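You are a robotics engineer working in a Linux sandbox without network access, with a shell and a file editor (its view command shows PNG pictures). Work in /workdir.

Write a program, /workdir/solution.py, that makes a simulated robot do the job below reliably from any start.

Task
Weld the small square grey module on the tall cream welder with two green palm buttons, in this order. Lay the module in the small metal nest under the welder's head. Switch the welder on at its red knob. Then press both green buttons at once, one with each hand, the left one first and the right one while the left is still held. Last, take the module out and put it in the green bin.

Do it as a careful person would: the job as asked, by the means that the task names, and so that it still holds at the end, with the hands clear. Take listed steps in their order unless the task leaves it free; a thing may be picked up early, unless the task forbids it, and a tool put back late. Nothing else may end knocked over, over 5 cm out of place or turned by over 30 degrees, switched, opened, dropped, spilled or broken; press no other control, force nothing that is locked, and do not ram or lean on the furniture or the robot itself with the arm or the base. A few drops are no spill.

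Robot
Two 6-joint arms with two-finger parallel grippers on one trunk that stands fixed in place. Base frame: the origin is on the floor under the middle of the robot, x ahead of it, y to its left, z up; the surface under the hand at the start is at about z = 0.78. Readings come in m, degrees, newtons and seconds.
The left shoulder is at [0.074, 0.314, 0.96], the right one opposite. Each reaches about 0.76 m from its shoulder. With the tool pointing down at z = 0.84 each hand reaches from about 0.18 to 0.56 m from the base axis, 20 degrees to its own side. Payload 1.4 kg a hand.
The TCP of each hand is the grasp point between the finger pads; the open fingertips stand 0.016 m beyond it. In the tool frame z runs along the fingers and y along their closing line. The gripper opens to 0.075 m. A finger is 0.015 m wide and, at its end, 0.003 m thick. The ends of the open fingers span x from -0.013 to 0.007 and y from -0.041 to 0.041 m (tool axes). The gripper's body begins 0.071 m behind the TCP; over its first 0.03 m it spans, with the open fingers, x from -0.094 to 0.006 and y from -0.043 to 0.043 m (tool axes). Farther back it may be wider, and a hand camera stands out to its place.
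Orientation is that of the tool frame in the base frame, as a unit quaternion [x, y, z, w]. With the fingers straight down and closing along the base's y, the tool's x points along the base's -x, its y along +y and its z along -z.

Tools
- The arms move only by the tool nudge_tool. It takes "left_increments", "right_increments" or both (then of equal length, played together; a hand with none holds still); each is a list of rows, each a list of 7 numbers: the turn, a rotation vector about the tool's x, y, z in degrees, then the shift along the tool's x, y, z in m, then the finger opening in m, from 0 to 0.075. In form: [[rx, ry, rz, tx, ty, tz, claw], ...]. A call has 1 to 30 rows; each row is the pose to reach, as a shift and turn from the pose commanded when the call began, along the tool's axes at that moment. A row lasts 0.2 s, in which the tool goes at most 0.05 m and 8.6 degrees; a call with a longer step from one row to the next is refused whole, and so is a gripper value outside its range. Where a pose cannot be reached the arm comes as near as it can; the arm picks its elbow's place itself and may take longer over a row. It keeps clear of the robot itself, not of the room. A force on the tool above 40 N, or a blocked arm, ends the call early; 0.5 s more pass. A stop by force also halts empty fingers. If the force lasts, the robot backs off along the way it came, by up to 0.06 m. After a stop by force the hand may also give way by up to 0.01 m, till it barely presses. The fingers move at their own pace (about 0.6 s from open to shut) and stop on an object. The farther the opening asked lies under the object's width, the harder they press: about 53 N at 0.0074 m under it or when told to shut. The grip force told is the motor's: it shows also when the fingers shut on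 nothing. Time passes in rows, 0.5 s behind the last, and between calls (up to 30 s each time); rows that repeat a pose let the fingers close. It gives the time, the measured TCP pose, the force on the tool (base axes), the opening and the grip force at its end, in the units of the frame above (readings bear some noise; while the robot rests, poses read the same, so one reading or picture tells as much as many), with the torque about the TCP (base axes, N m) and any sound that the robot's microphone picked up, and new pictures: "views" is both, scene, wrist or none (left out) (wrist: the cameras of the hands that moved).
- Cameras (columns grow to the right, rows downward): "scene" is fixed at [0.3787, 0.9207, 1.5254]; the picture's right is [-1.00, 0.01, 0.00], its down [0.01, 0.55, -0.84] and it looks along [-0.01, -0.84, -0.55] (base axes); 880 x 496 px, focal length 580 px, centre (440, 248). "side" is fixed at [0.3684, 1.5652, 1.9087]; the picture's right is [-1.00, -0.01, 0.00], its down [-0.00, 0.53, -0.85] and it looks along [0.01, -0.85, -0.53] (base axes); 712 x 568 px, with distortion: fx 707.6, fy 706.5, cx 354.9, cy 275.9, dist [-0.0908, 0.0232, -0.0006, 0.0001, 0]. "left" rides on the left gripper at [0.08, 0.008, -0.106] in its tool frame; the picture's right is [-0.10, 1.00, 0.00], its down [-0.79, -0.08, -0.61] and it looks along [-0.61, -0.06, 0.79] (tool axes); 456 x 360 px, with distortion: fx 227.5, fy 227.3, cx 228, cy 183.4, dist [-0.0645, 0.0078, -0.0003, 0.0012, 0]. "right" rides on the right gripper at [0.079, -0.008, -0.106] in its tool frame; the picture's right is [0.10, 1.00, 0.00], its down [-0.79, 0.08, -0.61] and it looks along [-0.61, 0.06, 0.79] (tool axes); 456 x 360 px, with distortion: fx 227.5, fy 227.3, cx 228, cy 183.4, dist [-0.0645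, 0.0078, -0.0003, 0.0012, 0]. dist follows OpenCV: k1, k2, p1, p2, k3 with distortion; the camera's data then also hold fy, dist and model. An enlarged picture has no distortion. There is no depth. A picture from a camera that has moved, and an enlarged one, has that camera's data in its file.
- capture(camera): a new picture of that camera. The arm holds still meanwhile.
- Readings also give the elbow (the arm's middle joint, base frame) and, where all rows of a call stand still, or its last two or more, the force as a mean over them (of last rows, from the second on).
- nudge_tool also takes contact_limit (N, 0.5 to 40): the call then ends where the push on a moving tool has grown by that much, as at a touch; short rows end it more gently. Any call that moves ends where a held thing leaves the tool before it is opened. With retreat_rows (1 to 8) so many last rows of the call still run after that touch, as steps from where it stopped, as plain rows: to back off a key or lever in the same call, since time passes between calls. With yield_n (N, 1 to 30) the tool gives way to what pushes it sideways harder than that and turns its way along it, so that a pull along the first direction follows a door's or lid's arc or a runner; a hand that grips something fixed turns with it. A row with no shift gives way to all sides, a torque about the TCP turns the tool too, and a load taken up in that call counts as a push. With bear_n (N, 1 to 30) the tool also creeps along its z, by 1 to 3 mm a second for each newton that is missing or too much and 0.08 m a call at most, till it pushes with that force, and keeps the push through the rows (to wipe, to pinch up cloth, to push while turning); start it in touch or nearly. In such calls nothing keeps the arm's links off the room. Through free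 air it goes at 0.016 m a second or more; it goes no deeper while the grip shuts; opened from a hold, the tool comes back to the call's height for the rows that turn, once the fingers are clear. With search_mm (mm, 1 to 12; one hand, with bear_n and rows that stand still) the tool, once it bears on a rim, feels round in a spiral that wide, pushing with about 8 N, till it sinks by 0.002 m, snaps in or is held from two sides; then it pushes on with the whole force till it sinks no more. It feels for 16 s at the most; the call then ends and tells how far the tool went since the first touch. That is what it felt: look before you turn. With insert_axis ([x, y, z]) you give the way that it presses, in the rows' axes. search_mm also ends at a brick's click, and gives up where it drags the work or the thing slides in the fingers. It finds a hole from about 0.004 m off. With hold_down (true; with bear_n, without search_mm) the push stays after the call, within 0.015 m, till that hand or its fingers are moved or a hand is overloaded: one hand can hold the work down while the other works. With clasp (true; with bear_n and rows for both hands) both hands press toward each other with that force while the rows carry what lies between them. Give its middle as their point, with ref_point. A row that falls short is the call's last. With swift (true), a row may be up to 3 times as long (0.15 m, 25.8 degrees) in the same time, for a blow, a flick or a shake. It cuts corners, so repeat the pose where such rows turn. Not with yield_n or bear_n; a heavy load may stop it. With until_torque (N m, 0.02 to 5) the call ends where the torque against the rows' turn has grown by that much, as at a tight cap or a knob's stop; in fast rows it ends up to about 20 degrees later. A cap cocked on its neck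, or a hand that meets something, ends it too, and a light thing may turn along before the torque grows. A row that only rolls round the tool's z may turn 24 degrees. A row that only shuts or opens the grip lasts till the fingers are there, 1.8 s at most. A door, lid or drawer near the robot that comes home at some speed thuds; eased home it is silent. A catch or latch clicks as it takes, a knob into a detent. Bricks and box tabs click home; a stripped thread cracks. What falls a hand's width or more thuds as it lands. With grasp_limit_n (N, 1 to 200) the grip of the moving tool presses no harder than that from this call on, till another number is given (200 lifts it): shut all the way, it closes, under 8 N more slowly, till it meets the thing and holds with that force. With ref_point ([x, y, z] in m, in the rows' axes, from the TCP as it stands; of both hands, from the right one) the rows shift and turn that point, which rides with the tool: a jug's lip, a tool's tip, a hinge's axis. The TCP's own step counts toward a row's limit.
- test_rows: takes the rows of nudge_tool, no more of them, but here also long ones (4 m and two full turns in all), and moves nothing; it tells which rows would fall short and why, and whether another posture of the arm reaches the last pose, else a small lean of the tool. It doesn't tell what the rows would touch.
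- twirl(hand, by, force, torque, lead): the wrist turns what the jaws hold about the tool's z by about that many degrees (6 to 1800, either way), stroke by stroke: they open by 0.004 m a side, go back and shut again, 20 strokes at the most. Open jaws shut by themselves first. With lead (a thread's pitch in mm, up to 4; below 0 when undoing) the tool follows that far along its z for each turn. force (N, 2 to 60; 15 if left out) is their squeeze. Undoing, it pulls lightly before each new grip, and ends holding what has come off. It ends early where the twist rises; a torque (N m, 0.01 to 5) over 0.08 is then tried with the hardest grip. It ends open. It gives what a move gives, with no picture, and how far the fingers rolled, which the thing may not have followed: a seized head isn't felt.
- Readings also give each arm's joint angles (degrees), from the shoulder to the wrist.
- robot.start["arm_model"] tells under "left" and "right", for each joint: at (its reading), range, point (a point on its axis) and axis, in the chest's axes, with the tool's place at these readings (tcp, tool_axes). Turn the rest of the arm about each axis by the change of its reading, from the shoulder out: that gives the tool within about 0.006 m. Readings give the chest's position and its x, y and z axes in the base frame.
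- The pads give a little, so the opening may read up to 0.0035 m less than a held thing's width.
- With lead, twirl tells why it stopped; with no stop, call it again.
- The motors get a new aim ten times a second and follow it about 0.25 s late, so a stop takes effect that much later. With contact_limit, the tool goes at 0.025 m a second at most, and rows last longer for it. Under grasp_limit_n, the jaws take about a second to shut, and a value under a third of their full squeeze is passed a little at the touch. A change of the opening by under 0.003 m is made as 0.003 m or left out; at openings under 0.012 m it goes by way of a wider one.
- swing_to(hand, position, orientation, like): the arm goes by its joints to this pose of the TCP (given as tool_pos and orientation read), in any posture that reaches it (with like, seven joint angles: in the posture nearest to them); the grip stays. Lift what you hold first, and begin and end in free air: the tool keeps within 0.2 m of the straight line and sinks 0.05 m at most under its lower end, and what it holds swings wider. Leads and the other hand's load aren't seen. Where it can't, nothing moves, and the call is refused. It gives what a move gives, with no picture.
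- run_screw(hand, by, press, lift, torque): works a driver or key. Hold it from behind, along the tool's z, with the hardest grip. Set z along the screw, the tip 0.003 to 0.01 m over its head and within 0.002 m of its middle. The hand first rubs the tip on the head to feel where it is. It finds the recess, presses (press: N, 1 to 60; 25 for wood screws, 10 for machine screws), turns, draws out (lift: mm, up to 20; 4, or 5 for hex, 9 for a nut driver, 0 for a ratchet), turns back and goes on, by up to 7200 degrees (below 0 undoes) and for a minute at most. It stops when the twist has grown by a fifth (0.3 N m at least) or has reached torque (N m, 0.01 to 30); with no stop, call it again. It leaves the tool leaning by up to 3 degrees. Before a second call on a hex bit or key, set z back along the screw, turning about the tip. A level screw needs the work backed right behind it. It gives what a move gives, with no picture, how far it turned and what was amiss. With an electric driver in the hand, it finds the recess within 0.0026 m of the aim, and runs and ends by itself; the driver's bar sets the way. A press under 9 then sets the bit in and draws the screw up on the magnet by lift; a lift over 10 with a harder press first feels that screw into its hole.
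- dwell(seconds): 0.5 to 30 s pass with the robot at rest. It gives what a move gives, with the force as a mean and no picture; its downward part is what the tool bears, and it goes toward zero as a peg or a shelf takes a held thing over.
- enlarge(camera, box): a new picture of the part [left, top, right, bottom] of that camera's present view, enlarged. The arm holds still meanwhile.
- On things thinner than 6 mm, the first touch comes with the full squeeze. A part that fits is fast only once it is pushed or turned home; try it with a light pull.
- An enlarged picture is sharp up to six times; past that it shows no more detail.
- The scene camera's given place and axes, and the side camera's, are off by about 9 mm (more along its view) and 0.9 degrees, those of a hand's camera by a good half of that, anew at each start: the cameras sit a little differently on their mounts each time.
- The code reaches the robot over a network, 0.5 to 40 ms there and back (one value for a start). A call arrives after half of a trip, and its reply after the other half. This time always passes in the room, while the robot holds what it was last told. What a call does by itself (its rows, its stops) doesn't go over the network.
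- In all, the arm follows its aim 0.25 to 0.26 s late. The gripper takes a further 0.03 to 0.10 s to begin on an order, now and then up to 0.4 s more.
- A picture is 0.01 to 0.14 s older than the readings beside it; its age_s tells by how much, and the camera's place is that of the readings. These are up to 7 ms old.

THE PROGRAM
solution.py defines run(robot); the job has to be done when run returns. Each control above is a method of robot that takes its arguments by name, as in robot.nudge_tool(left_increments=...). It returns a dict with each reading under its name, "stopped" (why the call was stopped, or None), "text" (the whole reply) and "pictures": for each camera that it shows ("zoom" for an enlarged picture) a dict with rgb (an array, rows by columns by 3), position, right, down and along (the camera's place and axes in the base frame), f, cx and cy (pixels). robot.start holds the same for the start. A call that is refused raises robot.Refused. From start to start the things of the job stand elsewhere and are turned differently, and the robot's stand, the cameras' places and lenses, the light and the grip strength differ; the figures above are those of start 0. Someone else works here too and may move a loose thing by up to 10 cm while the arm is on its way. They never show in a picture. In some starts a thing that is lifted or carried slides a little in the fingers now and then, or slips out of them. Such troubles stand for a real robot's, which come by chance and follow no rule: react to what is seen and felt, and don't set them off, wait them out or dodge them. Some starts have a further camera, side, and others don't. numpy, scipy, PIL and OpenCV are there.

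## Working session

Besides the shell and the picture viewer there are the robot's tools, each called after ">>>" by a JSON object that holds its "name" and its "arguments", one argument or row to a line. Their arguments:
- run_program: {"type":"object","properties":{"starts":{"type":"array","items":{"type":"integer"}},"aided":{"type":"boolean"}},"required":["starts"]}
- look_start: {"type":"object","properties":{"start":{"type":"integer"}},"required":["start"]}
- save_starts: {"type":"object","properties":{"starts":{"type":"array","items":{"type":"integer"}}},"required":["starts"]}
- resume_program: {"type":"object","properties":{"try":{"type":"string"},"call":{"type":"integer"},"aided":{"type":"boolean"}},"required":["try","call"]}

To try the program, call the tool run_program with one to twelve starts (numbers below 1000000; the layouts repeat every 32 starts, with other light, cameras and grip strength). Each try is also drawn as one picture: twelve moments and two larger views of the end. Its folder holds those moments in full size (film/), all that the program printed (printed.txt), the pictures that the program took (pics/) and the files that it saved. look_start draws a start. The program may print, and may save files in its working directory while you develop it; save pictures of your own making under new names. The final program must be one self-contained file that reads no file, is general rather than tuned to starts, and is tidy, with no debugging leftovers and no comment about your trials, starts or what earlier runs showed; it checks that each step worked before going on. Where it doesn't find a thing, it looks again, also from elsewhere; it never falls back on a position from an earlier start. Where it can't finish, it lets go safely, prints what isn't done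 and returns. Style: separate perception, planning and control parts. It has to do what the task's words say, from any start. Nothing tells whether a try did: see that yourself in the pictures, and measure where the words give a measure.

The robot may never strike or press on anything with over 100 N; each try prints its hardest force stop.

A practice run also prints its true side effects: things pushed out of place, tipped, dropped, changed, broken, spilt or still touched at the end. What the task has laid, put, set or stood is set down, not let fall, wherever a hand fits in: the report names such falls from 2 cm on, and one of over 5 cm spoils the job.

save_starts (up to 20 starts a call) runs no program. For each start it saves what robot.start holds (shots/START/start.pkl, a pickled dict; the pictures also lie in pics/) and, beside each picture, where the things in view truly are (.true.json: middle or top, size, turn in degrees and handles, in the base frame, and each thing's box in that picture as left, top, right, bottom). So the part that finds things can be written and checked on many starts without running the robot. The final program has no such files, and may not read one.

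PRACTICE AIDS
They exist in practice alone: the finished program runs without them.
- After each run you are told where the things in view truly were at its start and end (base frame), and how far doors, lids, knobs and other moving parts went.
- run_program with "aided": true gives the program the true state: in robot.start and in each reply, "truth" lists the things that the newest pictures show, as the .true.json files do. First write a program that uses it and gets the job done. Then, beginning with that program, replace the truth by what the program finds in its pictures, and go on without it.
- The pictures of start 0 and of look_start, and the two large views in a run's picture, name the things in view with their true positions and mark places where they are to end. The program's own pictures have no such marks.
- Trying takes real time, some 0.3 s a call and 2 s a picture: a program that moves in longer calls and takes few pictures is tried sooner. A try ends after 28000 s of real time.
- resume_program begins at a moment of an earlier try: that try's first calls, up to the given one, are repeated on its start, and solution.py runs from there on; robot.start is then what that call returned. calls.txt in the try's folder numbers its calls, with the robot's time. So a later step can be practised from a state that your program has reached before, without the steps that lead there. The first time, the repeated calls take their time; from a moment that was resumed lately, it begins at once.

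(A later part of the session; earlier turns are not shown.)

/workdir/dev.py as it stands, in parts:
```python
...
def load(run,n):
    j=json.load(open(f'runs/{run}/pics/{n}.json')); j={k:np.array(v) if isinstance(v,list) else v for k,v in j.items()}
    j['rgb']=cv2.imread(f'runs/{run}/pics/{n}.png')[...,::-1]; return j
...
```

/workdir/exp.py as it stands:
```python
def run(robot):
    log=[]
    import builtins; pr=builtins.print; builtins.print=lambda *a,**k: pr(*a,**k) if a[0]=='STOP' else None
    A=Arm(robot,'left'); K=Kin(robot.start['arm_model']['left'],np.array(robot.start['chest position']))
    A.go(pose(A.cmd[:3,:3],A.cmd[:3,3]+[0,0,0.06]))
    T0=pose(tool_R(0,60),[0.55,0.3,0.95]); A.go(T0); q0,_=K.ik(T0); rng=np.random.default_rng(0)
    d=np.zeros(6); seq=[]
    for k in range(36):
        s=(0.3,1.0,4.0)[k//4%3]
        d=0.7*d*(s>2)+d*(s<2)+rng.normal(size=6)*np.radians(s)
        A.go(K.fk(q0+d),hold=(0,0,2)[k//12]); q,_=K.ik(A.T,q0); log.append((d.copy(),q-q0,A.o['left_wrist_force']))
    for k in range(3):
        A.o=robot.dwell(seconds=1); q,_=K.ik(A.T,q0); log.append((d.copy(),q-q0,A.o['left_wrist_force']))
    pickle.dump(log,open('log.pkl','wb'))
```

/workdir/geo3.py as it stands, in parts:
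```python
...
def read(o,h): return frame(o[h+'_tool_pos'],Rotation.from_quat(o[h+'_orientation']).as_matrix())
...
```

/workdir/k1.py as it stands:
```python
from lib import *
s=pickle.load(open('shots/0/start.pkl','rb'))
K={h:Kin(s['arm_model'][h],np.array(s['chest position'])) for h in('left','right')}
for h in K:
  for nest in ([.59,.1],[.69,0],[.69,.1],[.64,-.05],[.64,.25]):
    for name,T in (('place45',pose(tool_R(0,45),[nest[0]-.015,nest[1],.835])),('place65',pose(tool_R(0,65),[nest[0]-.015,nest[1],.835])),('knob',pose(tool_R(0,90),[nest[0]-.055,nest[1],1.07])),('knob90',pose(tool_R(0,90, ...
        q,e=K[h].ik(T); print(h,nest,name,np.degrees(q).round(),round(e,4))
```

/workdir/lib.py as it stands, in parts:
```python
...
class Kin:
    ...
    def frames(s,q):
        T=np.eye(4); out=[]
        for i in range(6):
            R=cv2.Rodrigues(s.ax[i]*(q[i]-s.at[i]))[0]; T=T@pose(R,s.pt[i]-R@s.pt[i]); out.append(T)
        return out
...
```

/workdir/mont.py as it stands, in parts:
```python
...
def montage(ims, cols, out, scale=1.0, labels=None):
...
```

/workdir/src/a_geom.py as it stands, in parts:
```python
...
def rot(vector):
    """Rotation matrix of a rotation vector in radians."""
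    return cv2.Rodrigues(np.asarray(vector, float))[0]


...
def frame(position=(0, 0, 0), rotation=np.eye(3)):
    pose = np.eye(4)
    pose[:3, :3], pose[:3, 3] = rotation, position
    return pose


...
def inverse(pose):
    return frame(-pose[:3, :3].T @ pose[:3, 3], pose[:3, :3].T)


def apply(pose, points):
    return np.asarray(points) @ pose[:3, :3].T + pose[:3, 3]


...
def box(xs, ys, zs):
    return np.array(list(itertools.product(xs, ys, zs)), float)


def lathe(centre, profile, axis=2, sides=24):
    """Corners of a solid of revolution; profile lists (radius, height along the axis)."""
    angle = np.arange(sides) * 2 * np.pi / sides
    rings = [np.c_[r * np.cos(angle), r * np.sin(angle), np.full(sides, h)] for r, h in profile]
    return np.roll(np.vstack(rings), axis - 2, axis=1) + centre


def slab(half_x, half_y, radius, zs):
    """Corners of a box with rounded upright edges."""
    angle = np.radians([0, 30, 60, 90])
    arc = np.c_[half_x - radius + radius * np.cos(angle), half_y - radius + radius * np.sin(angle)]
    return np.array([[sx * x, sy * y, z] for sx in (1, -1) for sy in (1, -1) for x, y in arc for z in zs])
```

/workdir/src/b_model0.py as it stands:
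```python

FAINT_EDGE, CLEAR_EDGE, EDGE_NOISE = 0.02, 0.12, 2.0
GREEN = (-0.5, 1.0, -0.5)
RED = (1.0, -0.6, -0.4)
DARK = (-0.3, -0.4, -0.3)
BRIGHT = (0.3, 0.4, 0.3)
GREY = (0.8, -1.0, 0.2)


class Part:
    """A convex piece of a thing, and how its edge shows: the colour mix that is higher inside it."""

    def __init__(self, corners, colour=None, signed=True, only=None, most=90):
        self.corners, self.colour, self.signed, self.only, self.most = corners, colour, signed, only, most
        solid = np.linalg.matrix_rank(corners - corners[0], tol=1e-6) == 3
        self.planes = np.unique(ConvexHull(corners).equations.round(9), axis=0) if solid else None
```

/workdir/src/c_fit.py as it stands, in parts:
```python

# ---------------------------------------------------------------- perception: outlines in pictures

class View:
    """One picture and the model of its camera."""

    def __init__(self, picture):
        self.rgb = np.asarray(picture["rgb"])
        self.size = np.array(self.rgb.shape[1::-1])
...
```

```bash
cd /workdir && cat dev.py geo3.py geo4.py geo5.py lib.py mont.py
```

```text
import json, pickle, glob, os, sys
for _f in ('a_geom','b_model0','c_fit'): exec(open(f'/workdir/src/{_f}.py').read())
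from mont import montage
np.set_printoptions(precision=4, suppress=True, linewidth=200)
def load(run,n):
    j=json.load(open(f'runs/{run}/pics/{n}.json')); j={k:np.array(v) if isinstance(v,list) else v for k,v in j.items()}
    j['rgb']=cv2.imread(f'runs/{run}/pics/{n}.png')[...,::-1]; return j
def draw(parts,view,pose,blockers=(),s=1,flip=False,gamma=1.0,im=None):
    if im is None:
        im=cv2.resize((255*(view.rgb[...,::-1]/255.)**gamma).astype(np.uint8),None,fx=s,fy=s,interpolation=cv2.INTER_CUBIC)
    o=outline_of(parts,view,pose,blockers)
    for p in view.project(apply(pose,o.points)):
        cv2.circle(im,tuple(np.round(((p+0.5)*s-0.5)*16).astype(int)),12,(255,0,255),-1,cv2.LINE_AA,4)
    return im[::-1,::-1].copy() if flip else im
from ba import *
F0=dict(x0=.002,z0=.016,x1=-.008,z1=.014,t0=.003,xb=.006,zk=-.008,tk=.006,xk=-.028,tkk=.005,tb=.021,gb=.002,xs=-.053,gs=.002,xb2=.006)
def fingers(g,w):
    g=type('g',(),g); P=[]
    for s in (1,-1):
        f=lambda L: np.array([[x,s*(w/2+y),z] for x,y,z in L])
        kink=[(g.xb,0,g.zk),(g.xb,g.tk,g.zk),(g.xk,0,g.zk),(g.xk,g.tkk,g.zk)]
        P.append(Part(f([(g.x0,0,g.z0),(g.x0,g.t0,g.z0),(g.x1,0,g.z1),(g.x1,g.t0,g.z1)]+kink),DARK,only=lambda p:p[:,2]>-.004))
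        P.append(Part(f(kink+[(g.xb2,g.gb,-.058),(g.xb2,g.tb,-.058),(g.xs,g.gs,-.036),(g.xs,.008,-.036)]),DARK,only=lambda p:(p[:,2]<-.012)&((p[:,2]>-.033)|((abs(p[:,1])>w/2+.008)&(p[:,2]>-.05)&(p[:,0]>0)))))
    return P
def read(o,h): return frame(o[h+'_tool_pos'],Rotation.from_quat(o[h+'_orientation']).as_matrix())
if __name__=='__main__':
    sets=[]
    for r in (24,2,15,29):
        T,am,log=pickle.load(open(f'runs/007_start{r}/log.pkl','rb'))
        for h in ('left','right'):
            L=[l for l in log if l[1]==h and l[0]=='finger']
            v=View(L[0][3]); p0=inverse(v.pose)@read(L[0][2],h)
            print(r,h,inverse(p0)[:3,3],v.focal,v.centre,v.dist,[l[2][h+'_grip_width'] for l in L],p0[2,:3])
            prior=lambda P,p0=p0: untwist(P@inverse(p0))/[.003,.003,.004,.006,.006,.006]
            views=[View(L[0][3]),View(L[0][4]),View(L[1][3]),View(L[1][4])]
            for vv,l in zip(views,(0,0,1,1)): vv.w=L[l][2][h+'_grip_width']
            P=slide_onto(fingers(F0,.075),v,p0,(),4)
            P=fit_outline(fingers(F0,.075),views[:2],P,prior,reaches=(8,6,4,3)).pose
            sets.append(dict(views=views,pose=P,prior=prior,p0=p0))
    g=bundle(fingers,F0,[k for k in F0 if k not in('z0','xb')],sets,[6,5,4,3,3,2,2,1.5,1.5,1],sig=.004)
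    for S in sets: print((untwist(inverse(S['p0'])@S['pose'])*[1e3,1e3,1e3,57.3,57.3,57.3]).round(1), (inverse(S['pose'])[:3,3]-inverse(S['p0'])[:3,3]).round(4))
    pickle.dump(g,open('tmp/fing.pkl','wb'))
    montage([draw(fingers(g,v.w),v,S['pose'],flip=True,gamma=.7) for S in sets[1:4:2] for v in S['views']],4,'tmp/a.png')
from ba import *
from geo3 import fingers, read
from lib import Kin
import geo2
gf=pickle.load(open('tmp/fing.pkl','rb')); g0,old=pickle.load(open('tmp/geo.pkl','rb'))
g0.update(pz=-.015,rh=.003,bz0=-.0067,bz1=.002,bz2=.006,bz3=.009,bz4=.010,hz=.075,hz1=.103,cz0=.1125,cz1=.1288,kz=.245,kbx=-.067,headz=.185,heady=.037,
   lz=.32,lr=.005,lx=-.044,dz0=.36,dz1=.39,dy=.026,dx=-.041)
def welder(g):
    g=type('g',(),g); P=[]
    for s in (1,-1):
        P.append(Part(lathe((-.05,s*.115,0),[(g.br,g.bz0),(g.br,g.bz1),(g.br2,g.bz2),(g.br3,g.bz3),(.001,g.bz4)],sides=16),GREEN))
        P.append(Part(box((g.rx0,g.rx1),(s*g.ry0,s*g.ry1),(0,g.rh)),DARK))
    P.append(Part(box((g.bx0,g.bx1),(-g.by,g.by),(0,g.rh)),DARK))
    P.append(Part(np.vstack([box((-g.px,g.pxb),(-g.py+g.ch,g.py-g.ch),(g.pz,-g.ch)),box((-g.px+g.ch,g.pxb-g.ch),(-g.py,g.py),(g.pz,-g.ch)),box((-g.px+g.ch,g.pxb-g.ch),(-g.py+g.ch,g.py-g.ch),(0,))]),BRIGHT,signed=False,most=150))
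    P.append(Part(lathe((0,0,0),[(g.cr,g.cz0),(g.cr,g.cz1)]),DARK))
    P.append(Part(lathe((0,0,0),[(g.hr,g.hz),(g.hr1,g.hz1)]),BRIGHT,signed=False))
    P.append(Part(lathe((0,0,0),[(g.ramr,g.cz1),(g.ramr,.19)]),BRIGHT,signed=False,only=lambda p:(p[:,2]>.135)&(p[:,2]<.175)))
    P.append(Part(lathe((0,0,g.kz),[(g.kr,g.kx0),(g.kr,g.kx1)],axis=0),RED,only=lambda p: abs(p[:,1])>.007))
    P.append(Part(box((g.kbx,g.kx0),(-g.kby,g.kby),(g.kz-g.kbz,g.kz+g.kbz)),RED,only=lambda p:p[:,0]<-.055))
    P.append(Part(box((g.headx,.17),(-g.heady,g.heady),(g.headz,.45))))
    return P
def blockers(mount,w):
    S=[box((-.098,.01),(-.048,.048),(-.11,-.062))]
    for s in (1,-1):
        S.append(np.array([[x,s*(w/2+y),z] for x,z,t in ((.008,.018,.005),(-.009,.018,.005),(.008,-.064,.032),(-.097,-.056,.03)) for y in (-.002,t)]))
    return [ConvexHull(apply(mount,c)).equations for c in S]
def mounts(log):
    M={}
    for h in ('left','right'):
        L=[l for l in log if l[1]==h and l[0]=='finger']
        v=View(L[0][3]); p0=inverse(v.pose)@read(L[0][2],h)
        prior=lambda P,p0=p0: untwist(P@inverse(p0))/[.006,.006,.006,.008,.008,.008]
        P=slide_onto(fingers(gf,.075),v,p0,(),5)
        M[h]=fit_outline(fingers(gf,.075),[v,View(L[0][4])],P,prior,reaches=(8,6,4,3,2,1)).pose
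    return M
if __name__=='__main__':
    sets=[]
    for r in (24,2,15,29):
        T,am,log=pickle.load(open(f'runs/007_start{r}/log.pkl','rb')); M=mounts(log)
        W=frame(T['ultrasonic welder nest']['top'])
        for tag,h,o,p,z in log:
            if tag!='welder': continue
            p0=M[h]@inverse(read(o,h))@W; views=[View(p),View(z)]; B=blockers(M[h],.075)
            prior=lambda P,p0=p0: untwist(P@inverse(p0))/[.02,.02,.02,.1,.1,.1]
            P=slide_onto(welder(g0),views[0],p0,B,8)
            f=fit_outline(welder(g0),views[:1],P,prior,B); f=fit_outline(welder(g0),views,f.pose,prior,B,reaches=(3,2))
            sets.append(dict(views=views,pose=f.pose,prior=prior,blockers=B,info=(r,h,o,M[h],W,am),sup=f.support))
    n=len(sets)
    for views,P in old: sets.append(dict(views=views,pose=P,prior=lambda P,p0=P: untwist(P@inverse(p0))/[.02,.02,.02,.05,.05,.05],scale=1 if views[0].size[0]<500 else .2))
    free='px pxb py ch ry0 ry1 rx0 rx1 rh bx0 bx1 by br bz0 bz1 br2 bz2 bz3 bz4 cr cz0 cz1 hr hz hr1 hz1 kr kx0 kx1 kby kbz kbx ramr kz'.split()
    g=bundle(welder,g0,free,[S for S in sets if S.get('sup',1)>.6],[3,2,2,1.5,1.5,1,1],sig=.002)
    pickle.dump((g,[{k:v for k,v in S.items() if k!='prior'} for S in sets]),open('tmp/geo4.pkl','wb'))
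    for S in sets[:n]:
        r,h,o,M,W,am=S['info']; K=Kin(am[h],np.array([0,0,.96])); Tr=read(o,h); Tt=W@inverse(S['pose'])@M
        q=np.radians(o[h+'_joint angles'])[K.J]; qr,_=K.ik(Tr,q); qt,e=K.ik(Tt,q)
        print(r,h[0],round(S['sup'],2),'pos',((Tt[:3,3]-Tr[:3,3])*1e3).round(1),'rot tool',np.degrees(rotvec(Tr[:3,:3].T@Tt[:3,:3])).round(1),'dq',np.degrees(qt-qr).round(1),'q',np.degrees(q).round(),'fk',np.degrees(abs(qr-q)).max().round(1))
from ba import *
from geo4 import mounts, blockers, read
M0=dict(h=.026,r=.004,top=.018,lx=.0115,ly=.0095,lz=.020,hb=.0255,lz0=.018)
def module(g):
    g=type('g',(),g)
    return [Part(np.vstack([slab(g.h,g.h,g.r,(g.top,)),slab(g.hb,g.hb,g.r,(0,))]),GREY,most=160),
            Part(slab(g.h,g.h,g.r,(g.top,)),BRIGHT,most=120),Part(slab(g.lx,g.ly,.0015,(g.lz,)),BRIGHT)]
B0=dict(a=.105,b=.08,r=.014,top=.06,lip=.056,ai=.0975,bi=.0725,ri=.01,a0=.088,b0=.064,r0=.012,af=.083,bf=.058,zf=.004)
def bin_(g):
    g=type('g',(),g)
    return [Part(slab(g.a,g.b,g.r,(g.lip,g.top)),(0,.9,-.9),most=120),Part(slab(g.ai,g.bi,g.ri,(g.top+.0001,)),DARK,signed=False,most=120),
      Part(np.vstack([slab(g.a0,g.b0,g.r0,(0,)),slab(g.ai+.002,g.bi+.002,g.ri,(g.lip,))]),(0,.9,-.9),only=lambda p:p[:,2]<.045,most=120)]
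if __name__=='__main__':
    sets=[];bs=[]
    _,WS=pickle.load(open('tmp/geo4.pkl','rb'))
    for r in (24,2,15,29):
        T,am,log=pickle.load(open(f'runs/007_start{r}/log.pkl','rb')); M=mounts(log)
        cor={}
        for S in WS:
            if 'info' in S and S['info'][0]==r and S['info'][1] not in cor:
                _,h,o,Mm,W,_=S['info']; Tr=read(o,h); Tt=W@inverse(S['pose'])@Mm; cor[h]=(Tt[:3,3]-Tr[:3,3],Tr[:3,:3].T@Tt[:3,:3])
        for k,(tag,h,o,p,z) in enumerate(log):
            if tag not in('module','bin'): continue
            t=T['switch module' if tag=='module' else 'parts bin']; c=t['centre']; yaw=t['yaw']
            if r==15 and k==4: c=[.569,.273]; yaw=-131
            Tr=read(o,h); Tt=frame(Tr[:3,3]+cor[h][0],Tr[:3,:3]@cor[h][1])
            p0=M[h]@inverse(Tt)@upright([c[0],c[1],.78],yaw); B=blockers(M[h],.075)
            prior=lambda P,p0=p0: untwist(inverse(p0)@P)/[.005,.005,.004,.015,.015,.03]
            views=[View(z)] if z else [View(p)]; parts=module(M0) if tag=='module' else bin_(B0)
            P=slide_onto(parts,views[0],p0,B,3)
            f=fit_outline(parts,views,P,prior,B,reaches=(3,2))
            (sets if tag=='module' else bs).append(dict(views=views,pose=f.pose,prior=prior,blockers=B,p0=p0))
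    g=bundle(module,M0,[k for k in M0 if k not in('h','lz0')],sets,[3,2,2,1.5,1.5,1,1,.7],sig=.002)
    gb=bundle(bin_,B0,'r a ai bi ri a0 b0 r0 b'.split(),bs,[4,3,3,2,2,1.5,1.5],sig=.004)
    for S in sets+bs: print((untwist(inverse(S['p0'])@S['pose'])*[1e3,1e3,1e3,57.3,57.3,57.3]).round(1))
    montage([draw(module(g),S['views'][0],S['pose'],S['blockers'],flip=True) for S in sets[2:6]]+[draw(bin_(gb),S['views'][0],S['pose'],S['blockers'],flip=True) for S in bs[2:6]],4,'tmp/a.png')
import numpy as np, cv2, pickle, json
from scipy.spatial.transform import Rotation as Rot
from scipy.optimize import least_squares
np.set_printoptions(precision=4, suppress=True, linewidth=200)
def pose(R=None,p=None):
    T=np.eye(4)
    if R is not None: T[:3,:3]=R
    if p is not None: T[:3,3]=p
    return T
def rv(v): return Rot.from_rotvec(v).as_matrix()
def tool_R(yaw,tilt,roll=0):
    return Rot.from_euler('ZY',[yaw,180-tilt],degrees=True).as_matrix()@rv([0,0,np.radians(roll)])
def proj(p,P):
    d=np.array(P)-p['position']; z=d@p['along']
    return np.stack([p['cx']+p['f']*(d@p['right'])/z,p['cy']+p['f']*(d@p['down'])/z],-1),z
class Kin:
    J=[0,1,3,4,5,6]
    def __init__(s,m,chest):
        s.at=np.radians(m['at'])[s.J]; s.rng=np.radians(m['range'])[s.J]
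        s.pt=np.array(m['point'])[s.J]+chest; s.ax=np.array(m['axis'])[s.J]; s.ax/=np.linalg.norm(s.ax,axis=1)[:,None]
        s.T0=pose(Rot.from_matrix(np.array(m['tool_axes']).T).as_matrix(),np.array(m['tcp'])+chest)
    def frames(s,q):
        T=np.eye(4); out=[]
        for i in range(6):
            R=cv2.Rodrigues(s.ax[i]*(q[i]-s.at[i]))[0]; T=T@pose(R,s.pt[i]-R@s.pt[i]); out.append(T)
        return out
    def fk(s,q): return s.frames(q)[-1]@s.T0
    def ik(s,T,q=None):
        q=s.at.copy() if q is None else q.copy()
        for _ in range(60):
            F=s.frames(q); C=F[-1]@s.T0
            e=np.r_[T[:3,3]-C[:3,3],0.2*cv2.Rodrigues(T[:3,:3]@C[:3,:3].T)[0].ravel()]
            if np.linalg.norm(e)<1e-4: break
            Jm=np.zeros((6,6))
            for i in range(6):
                a=F[i][:3,:3]@s.ax[i]; o=F[i][:3,:3]@s.pt[i]+F[i][:3,3]
                Jm[:3,i]=np.cross(a,C[:3,3]-o); Jm[3:,i]=0.2*a
            dq=Jm.T@np.linalg.solve(Jm@Jm.T+1e-4*np.eye(6),e)
            dq*=min(1,0.3/np.abs(dq).max())
            q=np.clip(q+dq,s.rng[:,0],s.rng[:,1])
        return q,np.linalg.norm(e)
def read(o,h): return pose(Rot.from_quat(o[h+'_orientation']).as_matrix(),o[h+'_tool_pos'])
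class Arm:
    def __init__(s,robot,h):
        s.r=robot; s.h=h; s.o=robot.start; s.cmd=read(s.o,h); s.w=0.075
    @property
    def T(s): return read(s.o,s.h)
    def go(s,T,w=None,step=0.04,turn=7,hold=0,**kw):
        if w is not None: s.w=w
        D=np.linalg.inv(s.cmd)@T; r=Rot.from_matrix(D[:3,:3]).as_rotvec(degrees=True)
        n=max(1,int(np.ceil(max(np.linalg.norm(D[:3,3])/step,np.linalg.norm(r)/turn))))
        m=min(n,30-hold)
        rows=[[*map(float,r*k/n),*map(float,D[:3,3]*k/n),s.w] for k in range(1,m+1)]
        rows+=[rows[-1]]*hold
        s.o=s.r.nudge_tool(**{s.h+'_increments':rows},**kw)
        s.cmd=s.cmd@pose(rv(np.radians(rows[-1][:3])),rows[-1][3:6])
        if s.o['stopped']:
            print('STOP',s.o['text']); s.cmd=s.T
        elif m<n: return s.go(T,w,step,turn,hold,**kw)
        E=np.linalg.inv(T)@s.T
        print(s.h,'t',s.o['t'],'pos',s.T[:3,3],'err mm',(s.T[:3,3]-T[:3,3])*1e3,'deg',Rot.from_matrix(E[:3,:3]).as_rotvec(degrees=True).round(2),'F',s.o[s.h+'_wrist_force'],'q',s.o[s.h+'_joint angles'],'w',s.o[s.h+'_grip_width'],s.o[s.h+'_grasp_force'])
        return s.o
def zoom(robot,cam,P,r):
    p=robot.start['pictures'][cam]; c,z=proj(p,P); h=r*p['f']/z; H,W=p['rgb'].shape[:2]
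    return robot.enlarge(camera=cam,box=[max(0,int(c[0]-h)),max(0,int(c[1]-h)),min(W-1,int(c[0]+h)),min(H-1,int(c[1]+h))])['pictures']['zoom']
def wzoom(robot,A,P,r):
    p=robot.capture(camera=A.h)['pictures'][A.h]; c,z=proj(p,P); h=r*p['f']/z; H,W=p['rgb'].shape[:2]
    return p,robot.enlarge(camera=A.h,box=[max(0,int(c[0]-h*1.26)),max(0,int(c[1]-h)),min(W-1,int(c[0]+h*1.26)),min(H-1,int(c[1]+h))])['pictures']['zoom']
import sys, cv2, numpy as np
def montage(ims, cols, out, scale=1.0, labels=None):
    ims=[cv2.resize(i,None,fx=scale,fy=scale,interpolation=cv2.INTER_AREA if scale<1 else cv2.INTER_CUBIC) for i in ims]
    h=max(i.shape[0] for i in ims); w=max(i.shape[1] for i in ims)
    rows=(len(ims)+cols-1)//cols
    M=np.zeros((rows*h,cols*w,3),np.uint8)
    for k,i in enumerate(ims):
        i=i.copy()
        if i.ndim==2: i=cv2.cvtColor(i,cv2.COLOR_GRAY2BGR)
        if labels: cv2.putText(i,str(labels[k]),(4,16),cv2.FONT_HERSHEY_SIMPLEX,0.55,(0,255,255),2)
        M[k//cols*h:k//cols*h+i.shape[0],k%cols*w:k%cols*w+i.shape[1]]=i
    cv2.imwrite(out,M)
if __name__=='__main__':
    out,cols,scale=sys.argv[1],int(sys.argv[2]),float(sys.argv[3]); fs=sys.argv[4:]
    montage([cv2.imread(f) for f in fs],cols,out,scale,[f.replace('/pics','').replace('shots/','').replace('.png','')[-24:] for f in fs])
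```

View /workdir/start0/pics/000_scene.png

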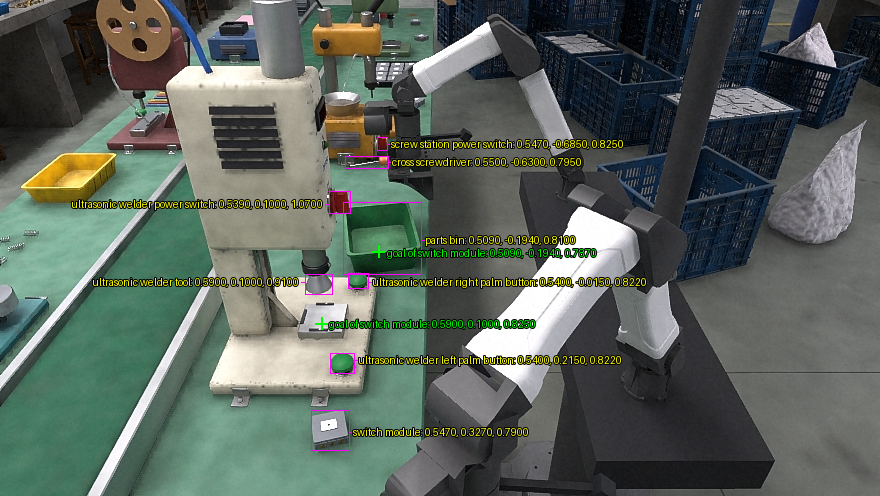

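```bash
cd /workdir && cat > s7.py <<'EOF'
from dev import *
def truth(s):
    T={}
    for f in glob.glob(f'shots/{s}/pics/*.true.json'):
        j=json.load(open(f))
        L=j if isinstance(j,list) else j.get('things',j)
        if isinstance(L,dict): 
            for k,v in L.items(): T[k]=v
        else:
            for t in L: T[t['name']]=t
    return T
if __name__=='__main__':
  for s in range(32):
    T=truth(s); st=pickle.load(open(f'shots/{s}/start.pkl','rb'))
    n=np.array(T['ultrasonic welder nest']['top']) if 'ultrasonic welder nest' in T else None
    f=lambda k: (np.round(np.array(T[k]['centre'][:2])-n[:2],3).tolist(),round(T[k].get('yaw',0))) if k in T and n is not None else None
    print(s,n,'mod',f('switch module'),'bin',f('parts bin'),'tape',f('insulating tape'),'L',np.round(st['left_tool_pos'][:2],2), 'cam',np.round(st['pictures']['scene']['position'],1))
EOF
python3 s7.py; python3 -c "
import pickle
st=pickle.load(open('/workdir/shots/0/start.pkl','rb'));print(st['arm_model'])"
```

```text
0 [0.59  0.1   0.825] mod ([-0.043, 0.227], -165) bin ([-0.081, -0.294], 100) tape ([-0.1, 0.406], 0) L [0.29 0.57] cam [0.4 0.9 1.5]
1 [0.69  0.05  0.825] mod ([-0.103, 0.292], -106) bin ([-0.046, -0.311], 170) tape ([-0.1, 0.425], 0) L [0.32 0.55] cam [ 0.6 -0.7  1.6]
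2 [0.69  0.    0.825] mod ([-0.104, 0.26], -144) bin ([-0.054, -0.27], -33) tape ([-0.037, 0.36], 0) L [0.4 0.3] cam [0.3 0.8 1.9]
3 [0.64  0.05  0.825] mod ([-0.121, 0.16], 82) bin ([-0.052, -0.304], 127) tape ([-0.1, 0.251], 0) L [0.39 0.3 ] cam [ 0.7 -1.   1.7]
4 [0.69  0.    0.825] mod ([-0.029, 0.187], 49) bin ([-0.109, -0.275], -105) tape ([-0.035, 0.36], 0) L [0.4 0.3] cam [ 0.4 -0.7  1.6]
5 [0.64  0.    0.825] mod ([-0.15, 0.116], -80) bin ([-0.092, -0.345], 73) tape ([-0.1, 0.297], 0) L [0.4 0.3] cam [ 0.1 -0.5  1.7]
6 [0.69  0.1   0.825] mod ([-0.155, 0.088], 62) bin ([-0.101, -0.307], 17) tape ([-0.1, 0.273], 0) L [0.4 0.3] cam [ 0.3 -0.5  1.7]
7 [0.69  0.1   0.825] mod ([-0.126, 0.005], 139) bin ([-0.086, -0.335], 35) tape ([-0.1, 0.22], 0) L [0.4 0.3] cam [ 0.8 -1.   1.7]
8 [0.64  0.1   0.825] mod ([-0.033, 0.237], -166) bin ([0.11, -0.3], 0) tape ([0.07, 0.36], 0) L [0.3  0.57] cam [ 0.4 -0.7  1.5]
9 [0.69  0.05  0.825] mod ([-0.019, 0.254], 36) bin ([-0.001, -0.286], 119) tape ([-0.03, 0.36], 0) L [0.4 0.3] cam [0.2 0.5 1.7]
10 [0.69  0.    0.825] mod ([0.003, 0.307], -179) bin ([-0.084, -0.244], -37) tape ([-0.1, 0.431], 0) L [0.4 0.3] cam [-0.1 -1.   2.3]
11 [0.64  0.1   0.825] mod ([-0.128, 0.044], 52) bin ([-0.03, -0.387], 25) tape ([-0.1, 0.317], 0) L [0.4 0.3] cam [ 0.3 -0.6  1.7]
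12 [0.69  0.    0.825] mod ([-0.02, 0.217], -4) bin ([-0.007, -0.312], 161) tape ([0.023, 0.36], 0) L [0.4 0.3] cam [ 0.5 -0.8  1.5]
13 [0.64  0.05  0.825] mod ([-0.156, 0.288], -50) bin ([-0.022, -0.317], -170) tape ([-0.1, 0.423], 0) L [0.4 0.3] cam [ 0.7 -1.   1.7]
14 [0.64  0.1   0.825] mod ([-0.052, 0.288], 94) bin ([0.115, -0.3], 0) tape ([0.075, 0.36], 0) L [0.3  0.57] cam [ 0.3 -0.7  1.5]
15 [0.64  0.    0.825] mod ([-0.131, 0.275], -127) bin ([-0.087, -0.261], 94) tape ([-0.035, 0.36], 0) L [0.4 0.3] cam [0.3 1.3 2. ]
16 [ 0.64  -0.05   0.825] mod ([-0.076, 0.34], 49) bin ([0.02, -0.28], -80) tape ([0.031, 0.36], 0) L [0.4 0.3] cam [ 0.7 -1.4  2. ]
17 [0.64  0.    0.825] mod ([-0.145, -0.012], 84) bin ([-0.032, -0.512], 16) tape ([-0.1, 0.232], 0) L [0.4 0.3] cam [0.4 0.6 1.6]
18 [0.69  0.05  0.825] mod ([-0.003, 0.336], 0) bin ([-0.005, -0.274], -151) tape ([0.085, 0.36], 0) L [0.4 0.3] cam [ 0.3 -0.9  1.8]
19 [0.64  0.    0.825] mod ([-0.148, 0.266], 147) bin ([-0.082, -0.319], 16) tape ([-0.013, 0.36], 0) L [0.4 0.3] cam [ 0.6 -0.7  1.6]
20 [0.69  0.1   0.825] mod ([-0.064, 0.249], 25) bin ([-0.01, -0.32], 155) tape ([0.081, 0.36], 0) L [0.4 0.3] cam [ 0.5 -0.7  1.5]
21 [0.64  0.    0.825] mod ([-0.133, 0.148], 133) bin ([-0.045, -0.367], -152) tape ([0.016, 0.36], 0) L [0.4 0.3] cam [ 0.7 -0.8  1.5]
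22 [0.64  0.05  0.825] mod ([-0.013, 0.283], 94) bin ([-0.046, -0.301], -73) tape ([-0.1, 0.402], 0) L [0.32 0.55] cam [0.1 0.7 1.7]
23 [0.64  0.25  0.825] mod ([-0.154, 0.098], 179) bin ([-0.084, -0.528], 28) tape ([-0.1, 0.189], 0) L [0.4 0.3] cam [ 0.5 -0.6  1.7]
24 [0.64  0.05  0.825] mod ([-0.077, 0.2], -71) bin ([0.003, -0.269], 25) tape ([-0.1, 0.409], 0) L [0.4 0.3] cam [0.5 0.7 1.5]
25 [0.64  0.    0.825] mod ([-0.121, 0.292], 123) bin ([-0.043, -0.281], -146) tape ([-0.035, 0.36], 0) L [0.4 0.3] cam [ 0.4 -0.9  1.9]
26 [0.59  0.05  0.825] mod ([-0.057, 0.271], 74) bin ([-0.013, -0.42], -159) tape ([-0.014, 0.36], 0) L [0.32 0.54] cam [0.2 0.8 1.6]
27 [0.69  0.    0.825] mod ([-0.164, 0.054], -6) bin ([-0.077, -0.473], 98) tape ([-0.1, 0.242], 0) L [0.4 0.3] cam [ 0.9 -0.8  1.6]
28 [0.64  0.05  0.825] mod ([-0.161, 0.056], 39) bin ([-0.055, -0.523], 28) tape ([-0.1, 0.257], 0) L [0.4 0.3] cam [ 0.7 -0.9  1.5]
29 [0.69  0.05  0.825] mod ([-0.052, 0.194], -31) bin ([-0.035, -0.317], -75) tape ([0.03, 0.36], 0) L [0.39 0.3 ] cam [ 0.2 -0.6  1.7]
30 [0.69  0.05  0.825] mod ([-0.056, 0.319], -82) bin ([-0.027, -0.313], 143) tape ([0.062, 0.36], 0) L [0.39 0.3 ] cam [0.3 1.1 1.7]
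31 [0.59  0.1   0.825] mod ([-0.055, 0.279], -112) bin ([-0.057, -0.338], 179) tape ([0.006, 0.36], 0) L [0.29 0.57] cam [0.3 0.9 1.6]
{'left': {'at': [-43.85, 27.2, 0.0, 91.74, 60.16, 90.6, -43.75], 'range': [[-148.0, 173.0], [-88.0, 118.0], [0.0, 0.0], [2.0, 175.0], [-88.0, 88.0], [2.0, 178.0], [-118.0, 118.0]], 'point': [[0.06, 0.3, -0.0409], [0.0744, 0.3138, 0.0], [0.0744, 0.3138, 0.0], [0.1615, 0.3974, 0.2348], [0.337, 0.5661, 0.1688], [0.3663, 0.5943, 0.0954], [0.338, 0.5676, 0.0595]], 'axis': [[0.0, 0.0, -1.0], [-0.6928, 0.7211, 0.0], [0.0, 0.0, 0.0], [-0.6928, 0.7211, 0.0], [-0.6928, 0.7211, 0.0], [0.721, 0.6927, 0.0159], [-0.0041, -0.0186, 0.9998]], 'slides': [False, False, False, False, False, False, False], 'tcp': [0.2945, 0.5699, -0.0717], 'tool_axes': [[-1.0, -0.0018, -0.0042], [-0.0019, 0.9998, 0.0186], [0.0041, 0.0186, -0.9998]]}, 'right': {'at': [-0.29, 26.79, 0.0, 93.26, 59.67, 90.39, -0.23], 'range': [[-148.0, 173.0], [-88.0, 118.0], [0.0, 0.0], [2.0, 175.0], [-88.0, 88.0], [2.0, 178.0], [-118.0, 118.0]], 'point': [[0.06, -0.3, -0.0409], [0.08, -0.3001, 0.0], [0.08, -0.3001, 0.0], [0.199, -0.3007, 0.2357], [0.4411, -0.3019, 0.1649], [0.481, -0.3021, 0.0911], [0.4416, -0.3022, 0.0556]], 'axis': [[0.0, 0.0, 1.0], [0.005, 1.0, 0.0], [0.0, 0.0, 0.0], [0.005, 1.0, 0.0], [0.005, 1.0, 0.0], [-1.0, 0.005, -0.005], [0.0049, -0.0068, -1.0]], 'slides': [False, False, False, False, False, False, False], 'tcp': [0.3983, -0.303, -0.0756], 'tool_axes': [[-1.0, 0.0011, -0.0049], [0.0011, 1.0, -0.0068], [0.0049, -0.0068, -1.0]]}}
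```

```bash
cd /workdir && python3 - <<'EOF'
import pickle, numpy as np
np.set_printoptions(precision=4,suppress=True)
from dev import *
g,_=pickle.load(open('tmp/geo4.pkl','rb')); print({k:round(float(v),4) for k,v in g.items()})
print({k:round(float(v),4) for k,v in pickle.load(open('tmp/fing.pkl','rb')).items()})
st=pickle.load(open('shots/0/start.pkl','rb')); print(list(st.keys()))
from lib import Kin
K=Kin(st['arm_model']['right'],np.array([0,0,.96]))
for j3 in (2,20,40,90,140,160,175):
    q=K.at.copy(); q[2]=np.radians(j3); F=K.frames(q)
    print(j3,np.linalg.norm(F[2][:3,:3]@K.pt[3]+F[2][:3,3]-K.pt[1]))
EOF
ls runs/007_start24/pics | head -50; cat runs/008*/calls.txt | head -5
```

```text
{'px': 0.0414, 'pxb': 0.041, 'py': 0.0411, 'ch': 0.0027, 'pz': -0.015, 'ry0': 0.0336, 'ry1': 0.0394, 'rx0': -0.0135, 'rx1': 0.0197, 'rh': 0.0022, 'bx0': 0.0337, 'bx1': 0.0394, 'by': 0.0196, 'br': 0.0193, 'bz0': -0.0068, 'bz1': 0.0011, 'br2': 0.016, 'bz2': 0.0052, 'br3': 0.0073, 'bz3': 0.0088, 'cr': 0.0236, 'cz0': 0.1119, 'cz1': 0.1274, 'hr': 0.0239, 'hz': 0.0742, 'hr1': 0.0115, 'hz1': 0.1026, 'kr': 0.0172, 'kx0': -0.0454, 'kx1': -0.0411, 'kbx': -0.0662, 'kby': 0.0046, 'kbz': 0.017, 'kbz1': 0.0157, 'rr': 0.0225, 'rrx': -0.04, 'headx': -0.038, 'heady': 0.037, 'headz': 0.185, 'ramr': 0.02, 'bz4': 0.0091, 'kz': 0.2449, 'lz': 0.32, 'lr': 0.005, 'lx': -0.044, 'dz0': 0.36, 'dz1': 0.39, 'dy': 0.026, 'dx': -0.041}
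{'x0': 0.0057, 'z0': 0.016, 'x1': -0.006, 'z1': 0.0153, 't0': 0.0028, 'xb': 0.006, 'zk': -0.0106, 'tk': 0.0073, 'xk': -0.026, 'tkk': 0.005, 'tb': 0.0275, 'gb': 0.002, 'xs': -0.0542, 'gs': 0.0034, 'xb2': 0.0055}
['stopped', 'text', 't', 'left_tool_pos', 'left_orientation', 'left_wrist_force', 'left_torque', 'left_grip_width', 'left_grasp_force', 'left_joint angles', 'left_elbow', 'right_tool_pos', 'right_orientation', 'right_wrist_force', 'right_torque', 'right_grip_width', 'right_grasp_force', 'right_joint angles', 'right_elbow', 'chest position', 'chest axes', 'pictures', 'arm_model']
2 0.5135712890518729
20 0.5155126135370749
40 0.5027984305782401
90 0.4061989075482504
140 0.23360987752777018
160 0.15028261966704942
175 0.08489071544682476
000_left.json
000_left.png
000_right.json
000_right.png
000_scene.json
000_scene.png
000_side.json
000_side.png
003_left.json
003_left.png
004_zoom.json
004_zoom.png
006_left.json
006_left.png
007_zoom.json
007_zoom.png
010_left.json
010_left.png
013_left.json
013_left.png
014_zoom.json
014_zoom.png
017_left.json
017_left.png
018_zoom.json
018_zoom.png
021_left.json
021_left.png
022_zoom.json
022_zoom.png
024_left.json
024_left.png
025_zoom.json
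025_zoom.png
028_left.json
028_left.png
029_zoom.json
029_zoom.png
031_left.json
031_left.png
032_zoom.json
032_zoom.png
034_left.json
034_left.png
035_zoom.json
035_zoom.png
037_left.json
037_left.png
038_zoom.json
038_zoom.png
1 0.9 s nudge_tool
2 3.5 s nudge_tool
3 4.2 s nudge_tool
4 4.9 s nudge_tool
5 5.7 s nudge_tool
```

```bash
cd /workdir && python3 - <<'EOF'
from dev import *
ims=[]
for r in (24,29):
    T,am,log=pickle.load(open(f'runs/007_start{r}/log.pkl','rb'))
    for tag,h,o,p,z in log:
        if tag in('welder','bin') : ims.append(p['rgb'][::-1,::-1,::-1].copy())
print(len(ims))
montage(ims[:12],4,'tmp/a.png',0.9)
EOF
```

```text
20
```

View /workdir/tmp/a.png

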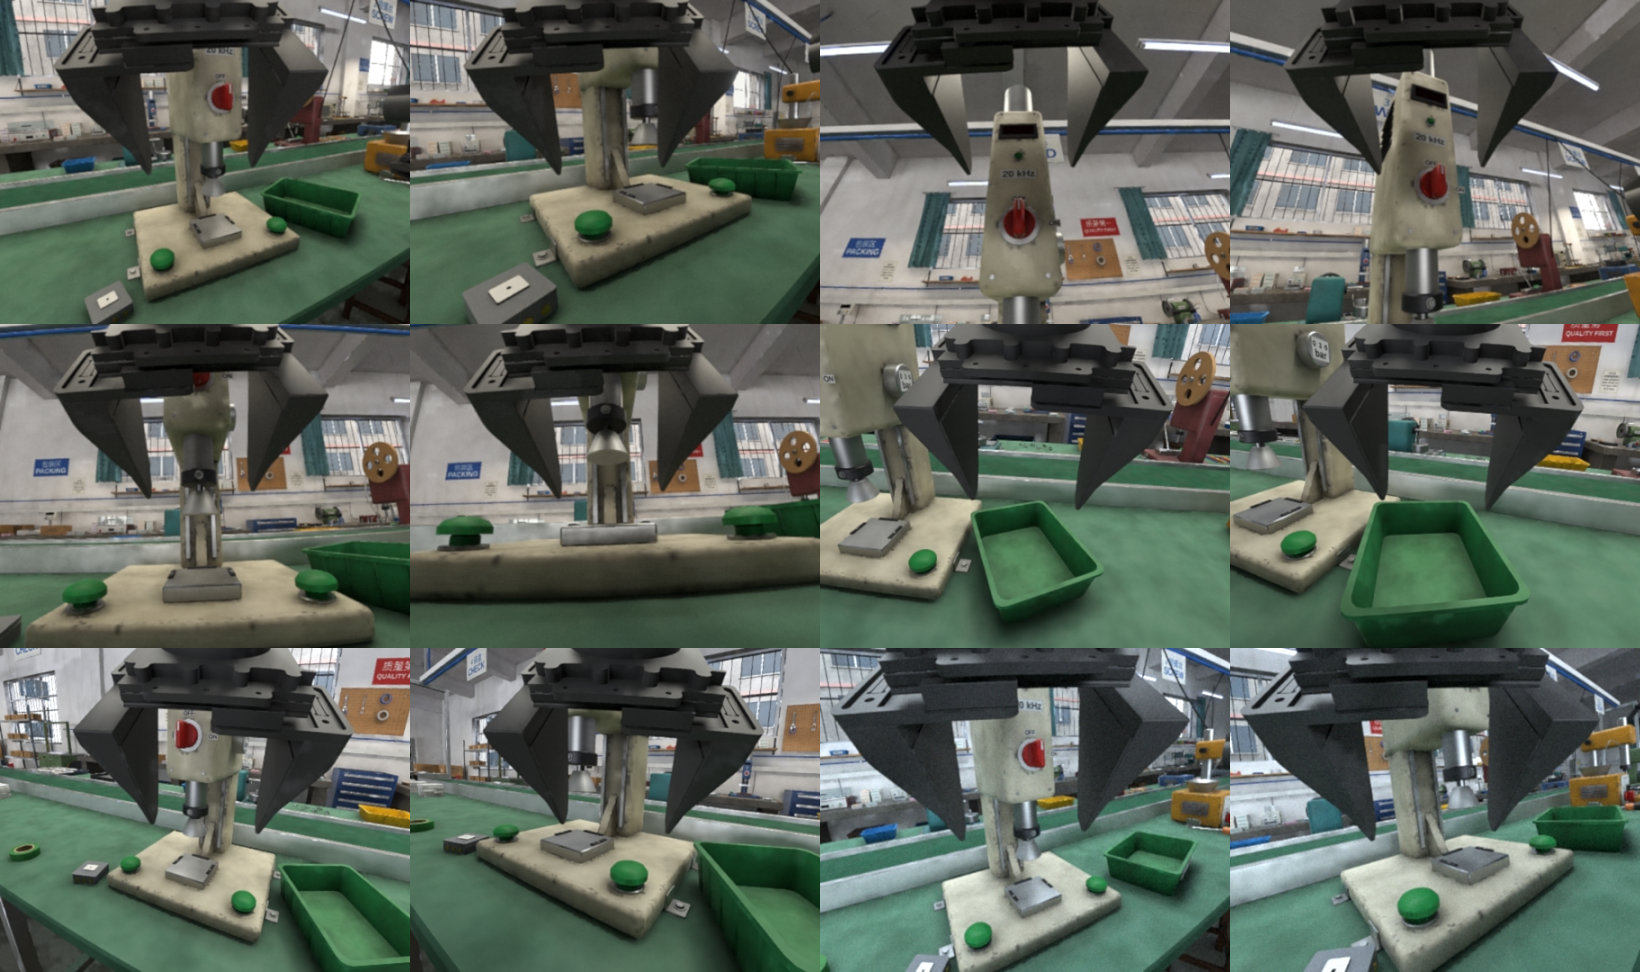

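```bash
cd /workdir && mkdir -p old && mv s?.py k1.py geo.py exp.py old/ 2>/dev/null; cp old/geo.py . ; cp -r src old/src0
cat > src/b_model.py <<'EOF'


# ---------------------------------------------------------------- shapes of the things and of the hand
# The welder's frame has its origin in the middle of the nest's top, with x away from the robot.
# The module's and the bin's frames lie in the middle of their bottoms.

TABLE_Z = 0.78
NEST_HEIGHT = 0.045
BASE_HEIGHT = 0.03
BUTTONS = {"left": np.array([-0.05, 0.115, 0.009]), "right": np.array([-0.05, -0.115, 0.009])}
KNOB = np.array([-0.066, 0.0, 0.245])
KNOB_ON = 90.0
MODULE_HALF, MODULE_TOP = 0.026, 0.0185
BIN_HALF, BIN_MOUTH, BIN_FLOOR = (0.1042, 0.078), (0.0968, 0.0731), (0.083, 0.059)
BIN_TOP, BIN_FLOOR_Z = 0.06, 0.004
CLUTTER_TOP = 0.022
WIDE_OPEN = 0.075

GREEN = (-0.5, 1.0, -0.5)
RED = (1.0, -0.6, -0.4)
DARK = (-0.3, -0.4, -0.3)
BRIGHT = (0.3, 0.4, 0.3)
GREY = (0.8, -1.0, 0.2)
DEEP_GREEN = (0.0, 0.9, -0.9)


class Part:
    """A convex piece of a thing, and how its edge shows: the colour mix that is higher inside it.

    A part with no colour only hides others. only picks the outline points to use; most limits their number.
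    """

    def __init__(self, corners, colour=None, signed=True, only=None, most=90):
        self.corners, self.colour, self.signed, self.only, self.most = corners, colour, signed, only, most
        solid = np.linalg.matrix_rank(corners - corners[0], tol=1e-6) == 3
        self.planes = planes_of(corners) if solid else None


def knob_parts(angle):
    turn = frame((0, 0, KNOB[2]), rot([np.radians(angle), 0, 0]))
    disc = lathe((0, 0, 0), [(0.0172, -0.0454), (0.0172, -0.0411)], axis=0)
    bar = box((KNOB[0], -0.0454), (-0.0046, 0.0046), (-0.017, 0.017))
    return [Part(apply(turn, disc), RED, only=lambda spots: np.abs(apply(inverse(turn), spots)[:, 1]) > 0.007),
            Part(apply(turn, bar), RED, only=lambda spots: spots[:, 0] < -0.055)]


def welder_parts(knob_angle=0.0):
    dome = [(0.0193, -0.0068), (0.0193, 0.0011), (0.016, 0.0052), (0.0073, 0.0088), (0.001, 0.0091)]
    wide, narrow = (-0.0412, 0.0412), (-0.0385, 0.0385)
    plate = np.vstack([box(wide, narrow, (-0.015, -0.0027)), box(narrow, wide, (-0.015, -0.0027)),
                       box(narrow, narrow, (0,))])
    return [*(Part(lathe(top * [1, 1, 0], dome, sides=16), GREEN) for top in BUTTONS.values()),
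            *(Part(box((-0.0135, 0.0197), (side * 0.0336, side * 0.0394), (0, 0.0023)), DARK) for side in (1, -1)),
            Part(box((0.0337, 0.0394), (-0.0196, 0.0196), (0, 0.0023)), DARK),
            Part(plate, BRIGHT, signed=False, most=150),
            Part(lathe((0, 0, 0), [(0.0239, 0.0742), (0.0115, 0.1026)]), BRIGHT, signed=False),
            Part(lathe((0, 0, 0), [(0.0236, 0.1119), (0.0236, 0.1274)]), DARK),
            Part(lathe((0, 0, 0), [(0.02, 0.1274), (0.02, 0.19)]), BRIGHT, signed=False,
                 only=lambda spots: np.abs(spots[:, 2] - 0.155) < 0.02),
            Part(box((-0.038, 0.165), (-0.037, 0.037), (0.185, 0.44))),
            *knob_parts(knob_angle)]


def module_parts(on_table):
    """On the green table the module's body stands out by its colour, on the welder by its shade."""
    body = slab(MODULE_HALF, MODULE_HALF, 0.0034, (0, MODULE_TOP))
    return [Part(body, GREY, most=160) if on_table else Part(body, BRIGHT, signed=False, most=160),
            Part(slab(MODULE_HALF, MODULE_HALF, 0.0034, (MODULE_TOP,)), BRIGHT, signed=on_table, most=120),
            Part(slab(0.0122, 0.0092, 0.0015, (MODULE_TOP + 0.002,)), BRIGHT)]


def bin_parts():
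    lip = slab(*BIN_HALF, 0.014, (BIN_TOP - 0.004, BIN_TOP))
    return [Part(np.vstack([lip, slab(0.0863, 0.0626, 0.012, (0,))]), DEEP_GREEN, most=200),
            Part(slab(*BIN_MOUTH, 0.01, (BIN_TOP,)), BRIGHT, signed=False, most=100)]


def finger_parts(width):
    parts = []
    for side in (1, -1):
        def finger(*rings):
            return np.array([[x, side * (width / 2 + y), z] for ring in rings for x, y, z in ring])

        tip = [(0.0057, 0, 0.016), (0.0057, 0.0028, 0.016), (-0.006, 0, 0.0153), (-0.006, 0.0028, 0.0153)]
        kink = [(0.006, 0, -0.0106), (0.006, 0.0073, -0.0106), (-0.026, 0, -0.0106), (-0.026, 0.005, -0.0106)]
        root = [(0.0055, 0.002, -0.058), (0.0055, 0.0275, -0.058), (-0.0542, 0.0034, -0.036), (-0.0542, 0.008, -0.036)]

        def clear_of_body(spots):
            outer = (np.abs(spots[:, 1]) > width / 2 + 0.008) & (spots[:, 2] > -0.05) & (spots[:, 0] > 0)
            return (spots[:, 2] < -0.012) & ((spots[:, 2] > -0.033) | outer)

        parts += [Part(finger(tip, kink), DARK, only=lambda spots: spots[:, 2] > -0.004),
                  Part(finger(kink, root), DARK, only=clear_of_body)]
    return parts


def gripper_solids(width):
    """The fingers and the gripper's body as convex solids in the tool's frame."""
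    section = ((0.006, 0.016, 0.003), (-0.007, 0.016, 0.003), (0.006, -0.062, 0.03), (-0.094, -0.06, 0.02))
    fingers = [np.array([[x, side * (width / 2 + y), z] for x, z, thick in section for y in (0, thick)])
               for side in (1, -1)]
    return [*fingers, box((-0.094, 0.008), (-0.045, 0.045), (-0.11, -0.064))]


def wrist_solids():
    """The wrist, the camera and its stalk as convex solids in the tool's frame."""
    return [box((-0.125, -0.015), (-0.035, 0.035), (-0.2, -0.135)),
            box((-0.075, -0.015), (-0.03, 0.03), (-0.135, -0.11)),
            box((-0.015, 0.08), (-0.012, 0.012), (-0.123, -0.108)),
            apply(frame((0.089, 0, -0.118), rot([0, -0.66, 0])), box((-0.013, 0.013), (-0.021, 0.021), (-0.013, 0.013)))]


def welder_boxes():
    """The room that the welder takes up, as (xs, ys, zs)."""
    beside = [((x - 0.013, x + 0.013), (side * 0.145, side * 0.173), (-NEST_HEIGHT, -0.02))
              for x in (-0.02, 0.115) for side in (1, -1)]
    buttons = [((x - 0.018, x + 0.018), (y - 0.018, y + 0.018), (-0.015, z)) for x, y, z in BUTTONS.values()]
    return [((-0.083, 0.168), (-0.145, 0.145), (-NEST_HEIGHT, -0.015)), *beside, *buttons,
            ((-0.041, 0.041), (-0.041, 0.041), (-0.015, 0)),
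            ((0.05, 0.168), (-0.03, 0.03), (-0.015, 0.185)),
            ((-0.024, 0.024), (-0.016, 0.016), (0.074, 0.185)),
            ((-0.016, 0.016), (-0.024, 0.024), (0.074, 0.185)),
            ((-0.029, 0.0), (-0.006, 0.006), (0.112, 0.128)),
            ((-0.041, 0.168), (-0.04, 0.04), (0.185, 0.6)),
            ((-0.02, 0.06), (-0.06, 0.0), (0.2, 0.3)),
            ((KNOB[0], -0.041), (-0.017, 0.017), (KNOB[2] - 0.017, KNOB[2] + 0.017))]


def bin_boxes():
    """The bin's four walls; the lower band of each stands further in."""
    boxes = [((-BIN_FLOOR[0], BIN_FLOOR[0]), (-BIN_FLOOR[1], BIN_FLOOR[1]), (0, BIN_FLOOR_Z))]
    for inner, zs in ((BIN_FLOOR, (0, 0.03)), (np.add(BIN_FLOOR, BIN_MOUTH) / 2, (0.03, BIN_TOP))):
        for side in (1, -1):
            boxes += [((side * inner[0], side * BIN_HALF[0]), (-BIN_HALF[1], BIN_HALF[1]), zs),
                      ((-BIN_HALF[0], BIN_HALF[0]), (side * inner[1], side * BIN_HALF[1]), zs)]
    return boxes
EOF
python3 - <<'EOF'
import re
p='/workdir/src/a_geom.py'; s=open(p).read()
s=s.rstrip('\n')+'''


def planes_of(corners):
    return np.unique(ConvexHull(corners).equations.round(9), axis=0)
'''
open(p,'w').write(s)
p='/workdir/src/c_fit.py'; s=open(p).read()
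s=s.replace('''# ---------------------------------------------------------------- perception: outlines in pictures

''','''# ---------------------------------------------------------------- perception: outlines in pictures

FAINT_EDGE, CLEAR_EDGE = 0.02, 0.12
EDGE_NOISE = 2.0


''')
open(p,'w').write(s)
EOF
mv src/b_model0.py old/; head -20 src/c_fit.py
```

```text
# ---------------------------------------------------------------- perception: outlines in pictures

FAINT_EDGE, CLEAR_EDGE = 0.02, 0.12
EDGE_NOISE = 2.0


class View:
    """One picture and the model of its camera."""

    def __init__(self, picture):
        self.rgb = np.asarray(picture["rgb"])
        self.size = np.array(self.rgb.shape[1::-1])
        axes = np.array([picture["right"], picture["down"], picture["along"]], float).T
        self.pose = frame(picture["position"], Rotation.from_matrix(axes).as_matrix())
        self.focal = np.array([picture["f"], picture.get("fy", picture["f"])], float)
        self.centre = np.array([picture["cx"], picture["cy"]], float) - 0.5
        self.dist = np.array(picture.get("dist", [0.0] * 5), float)
        self._maps = {}
```

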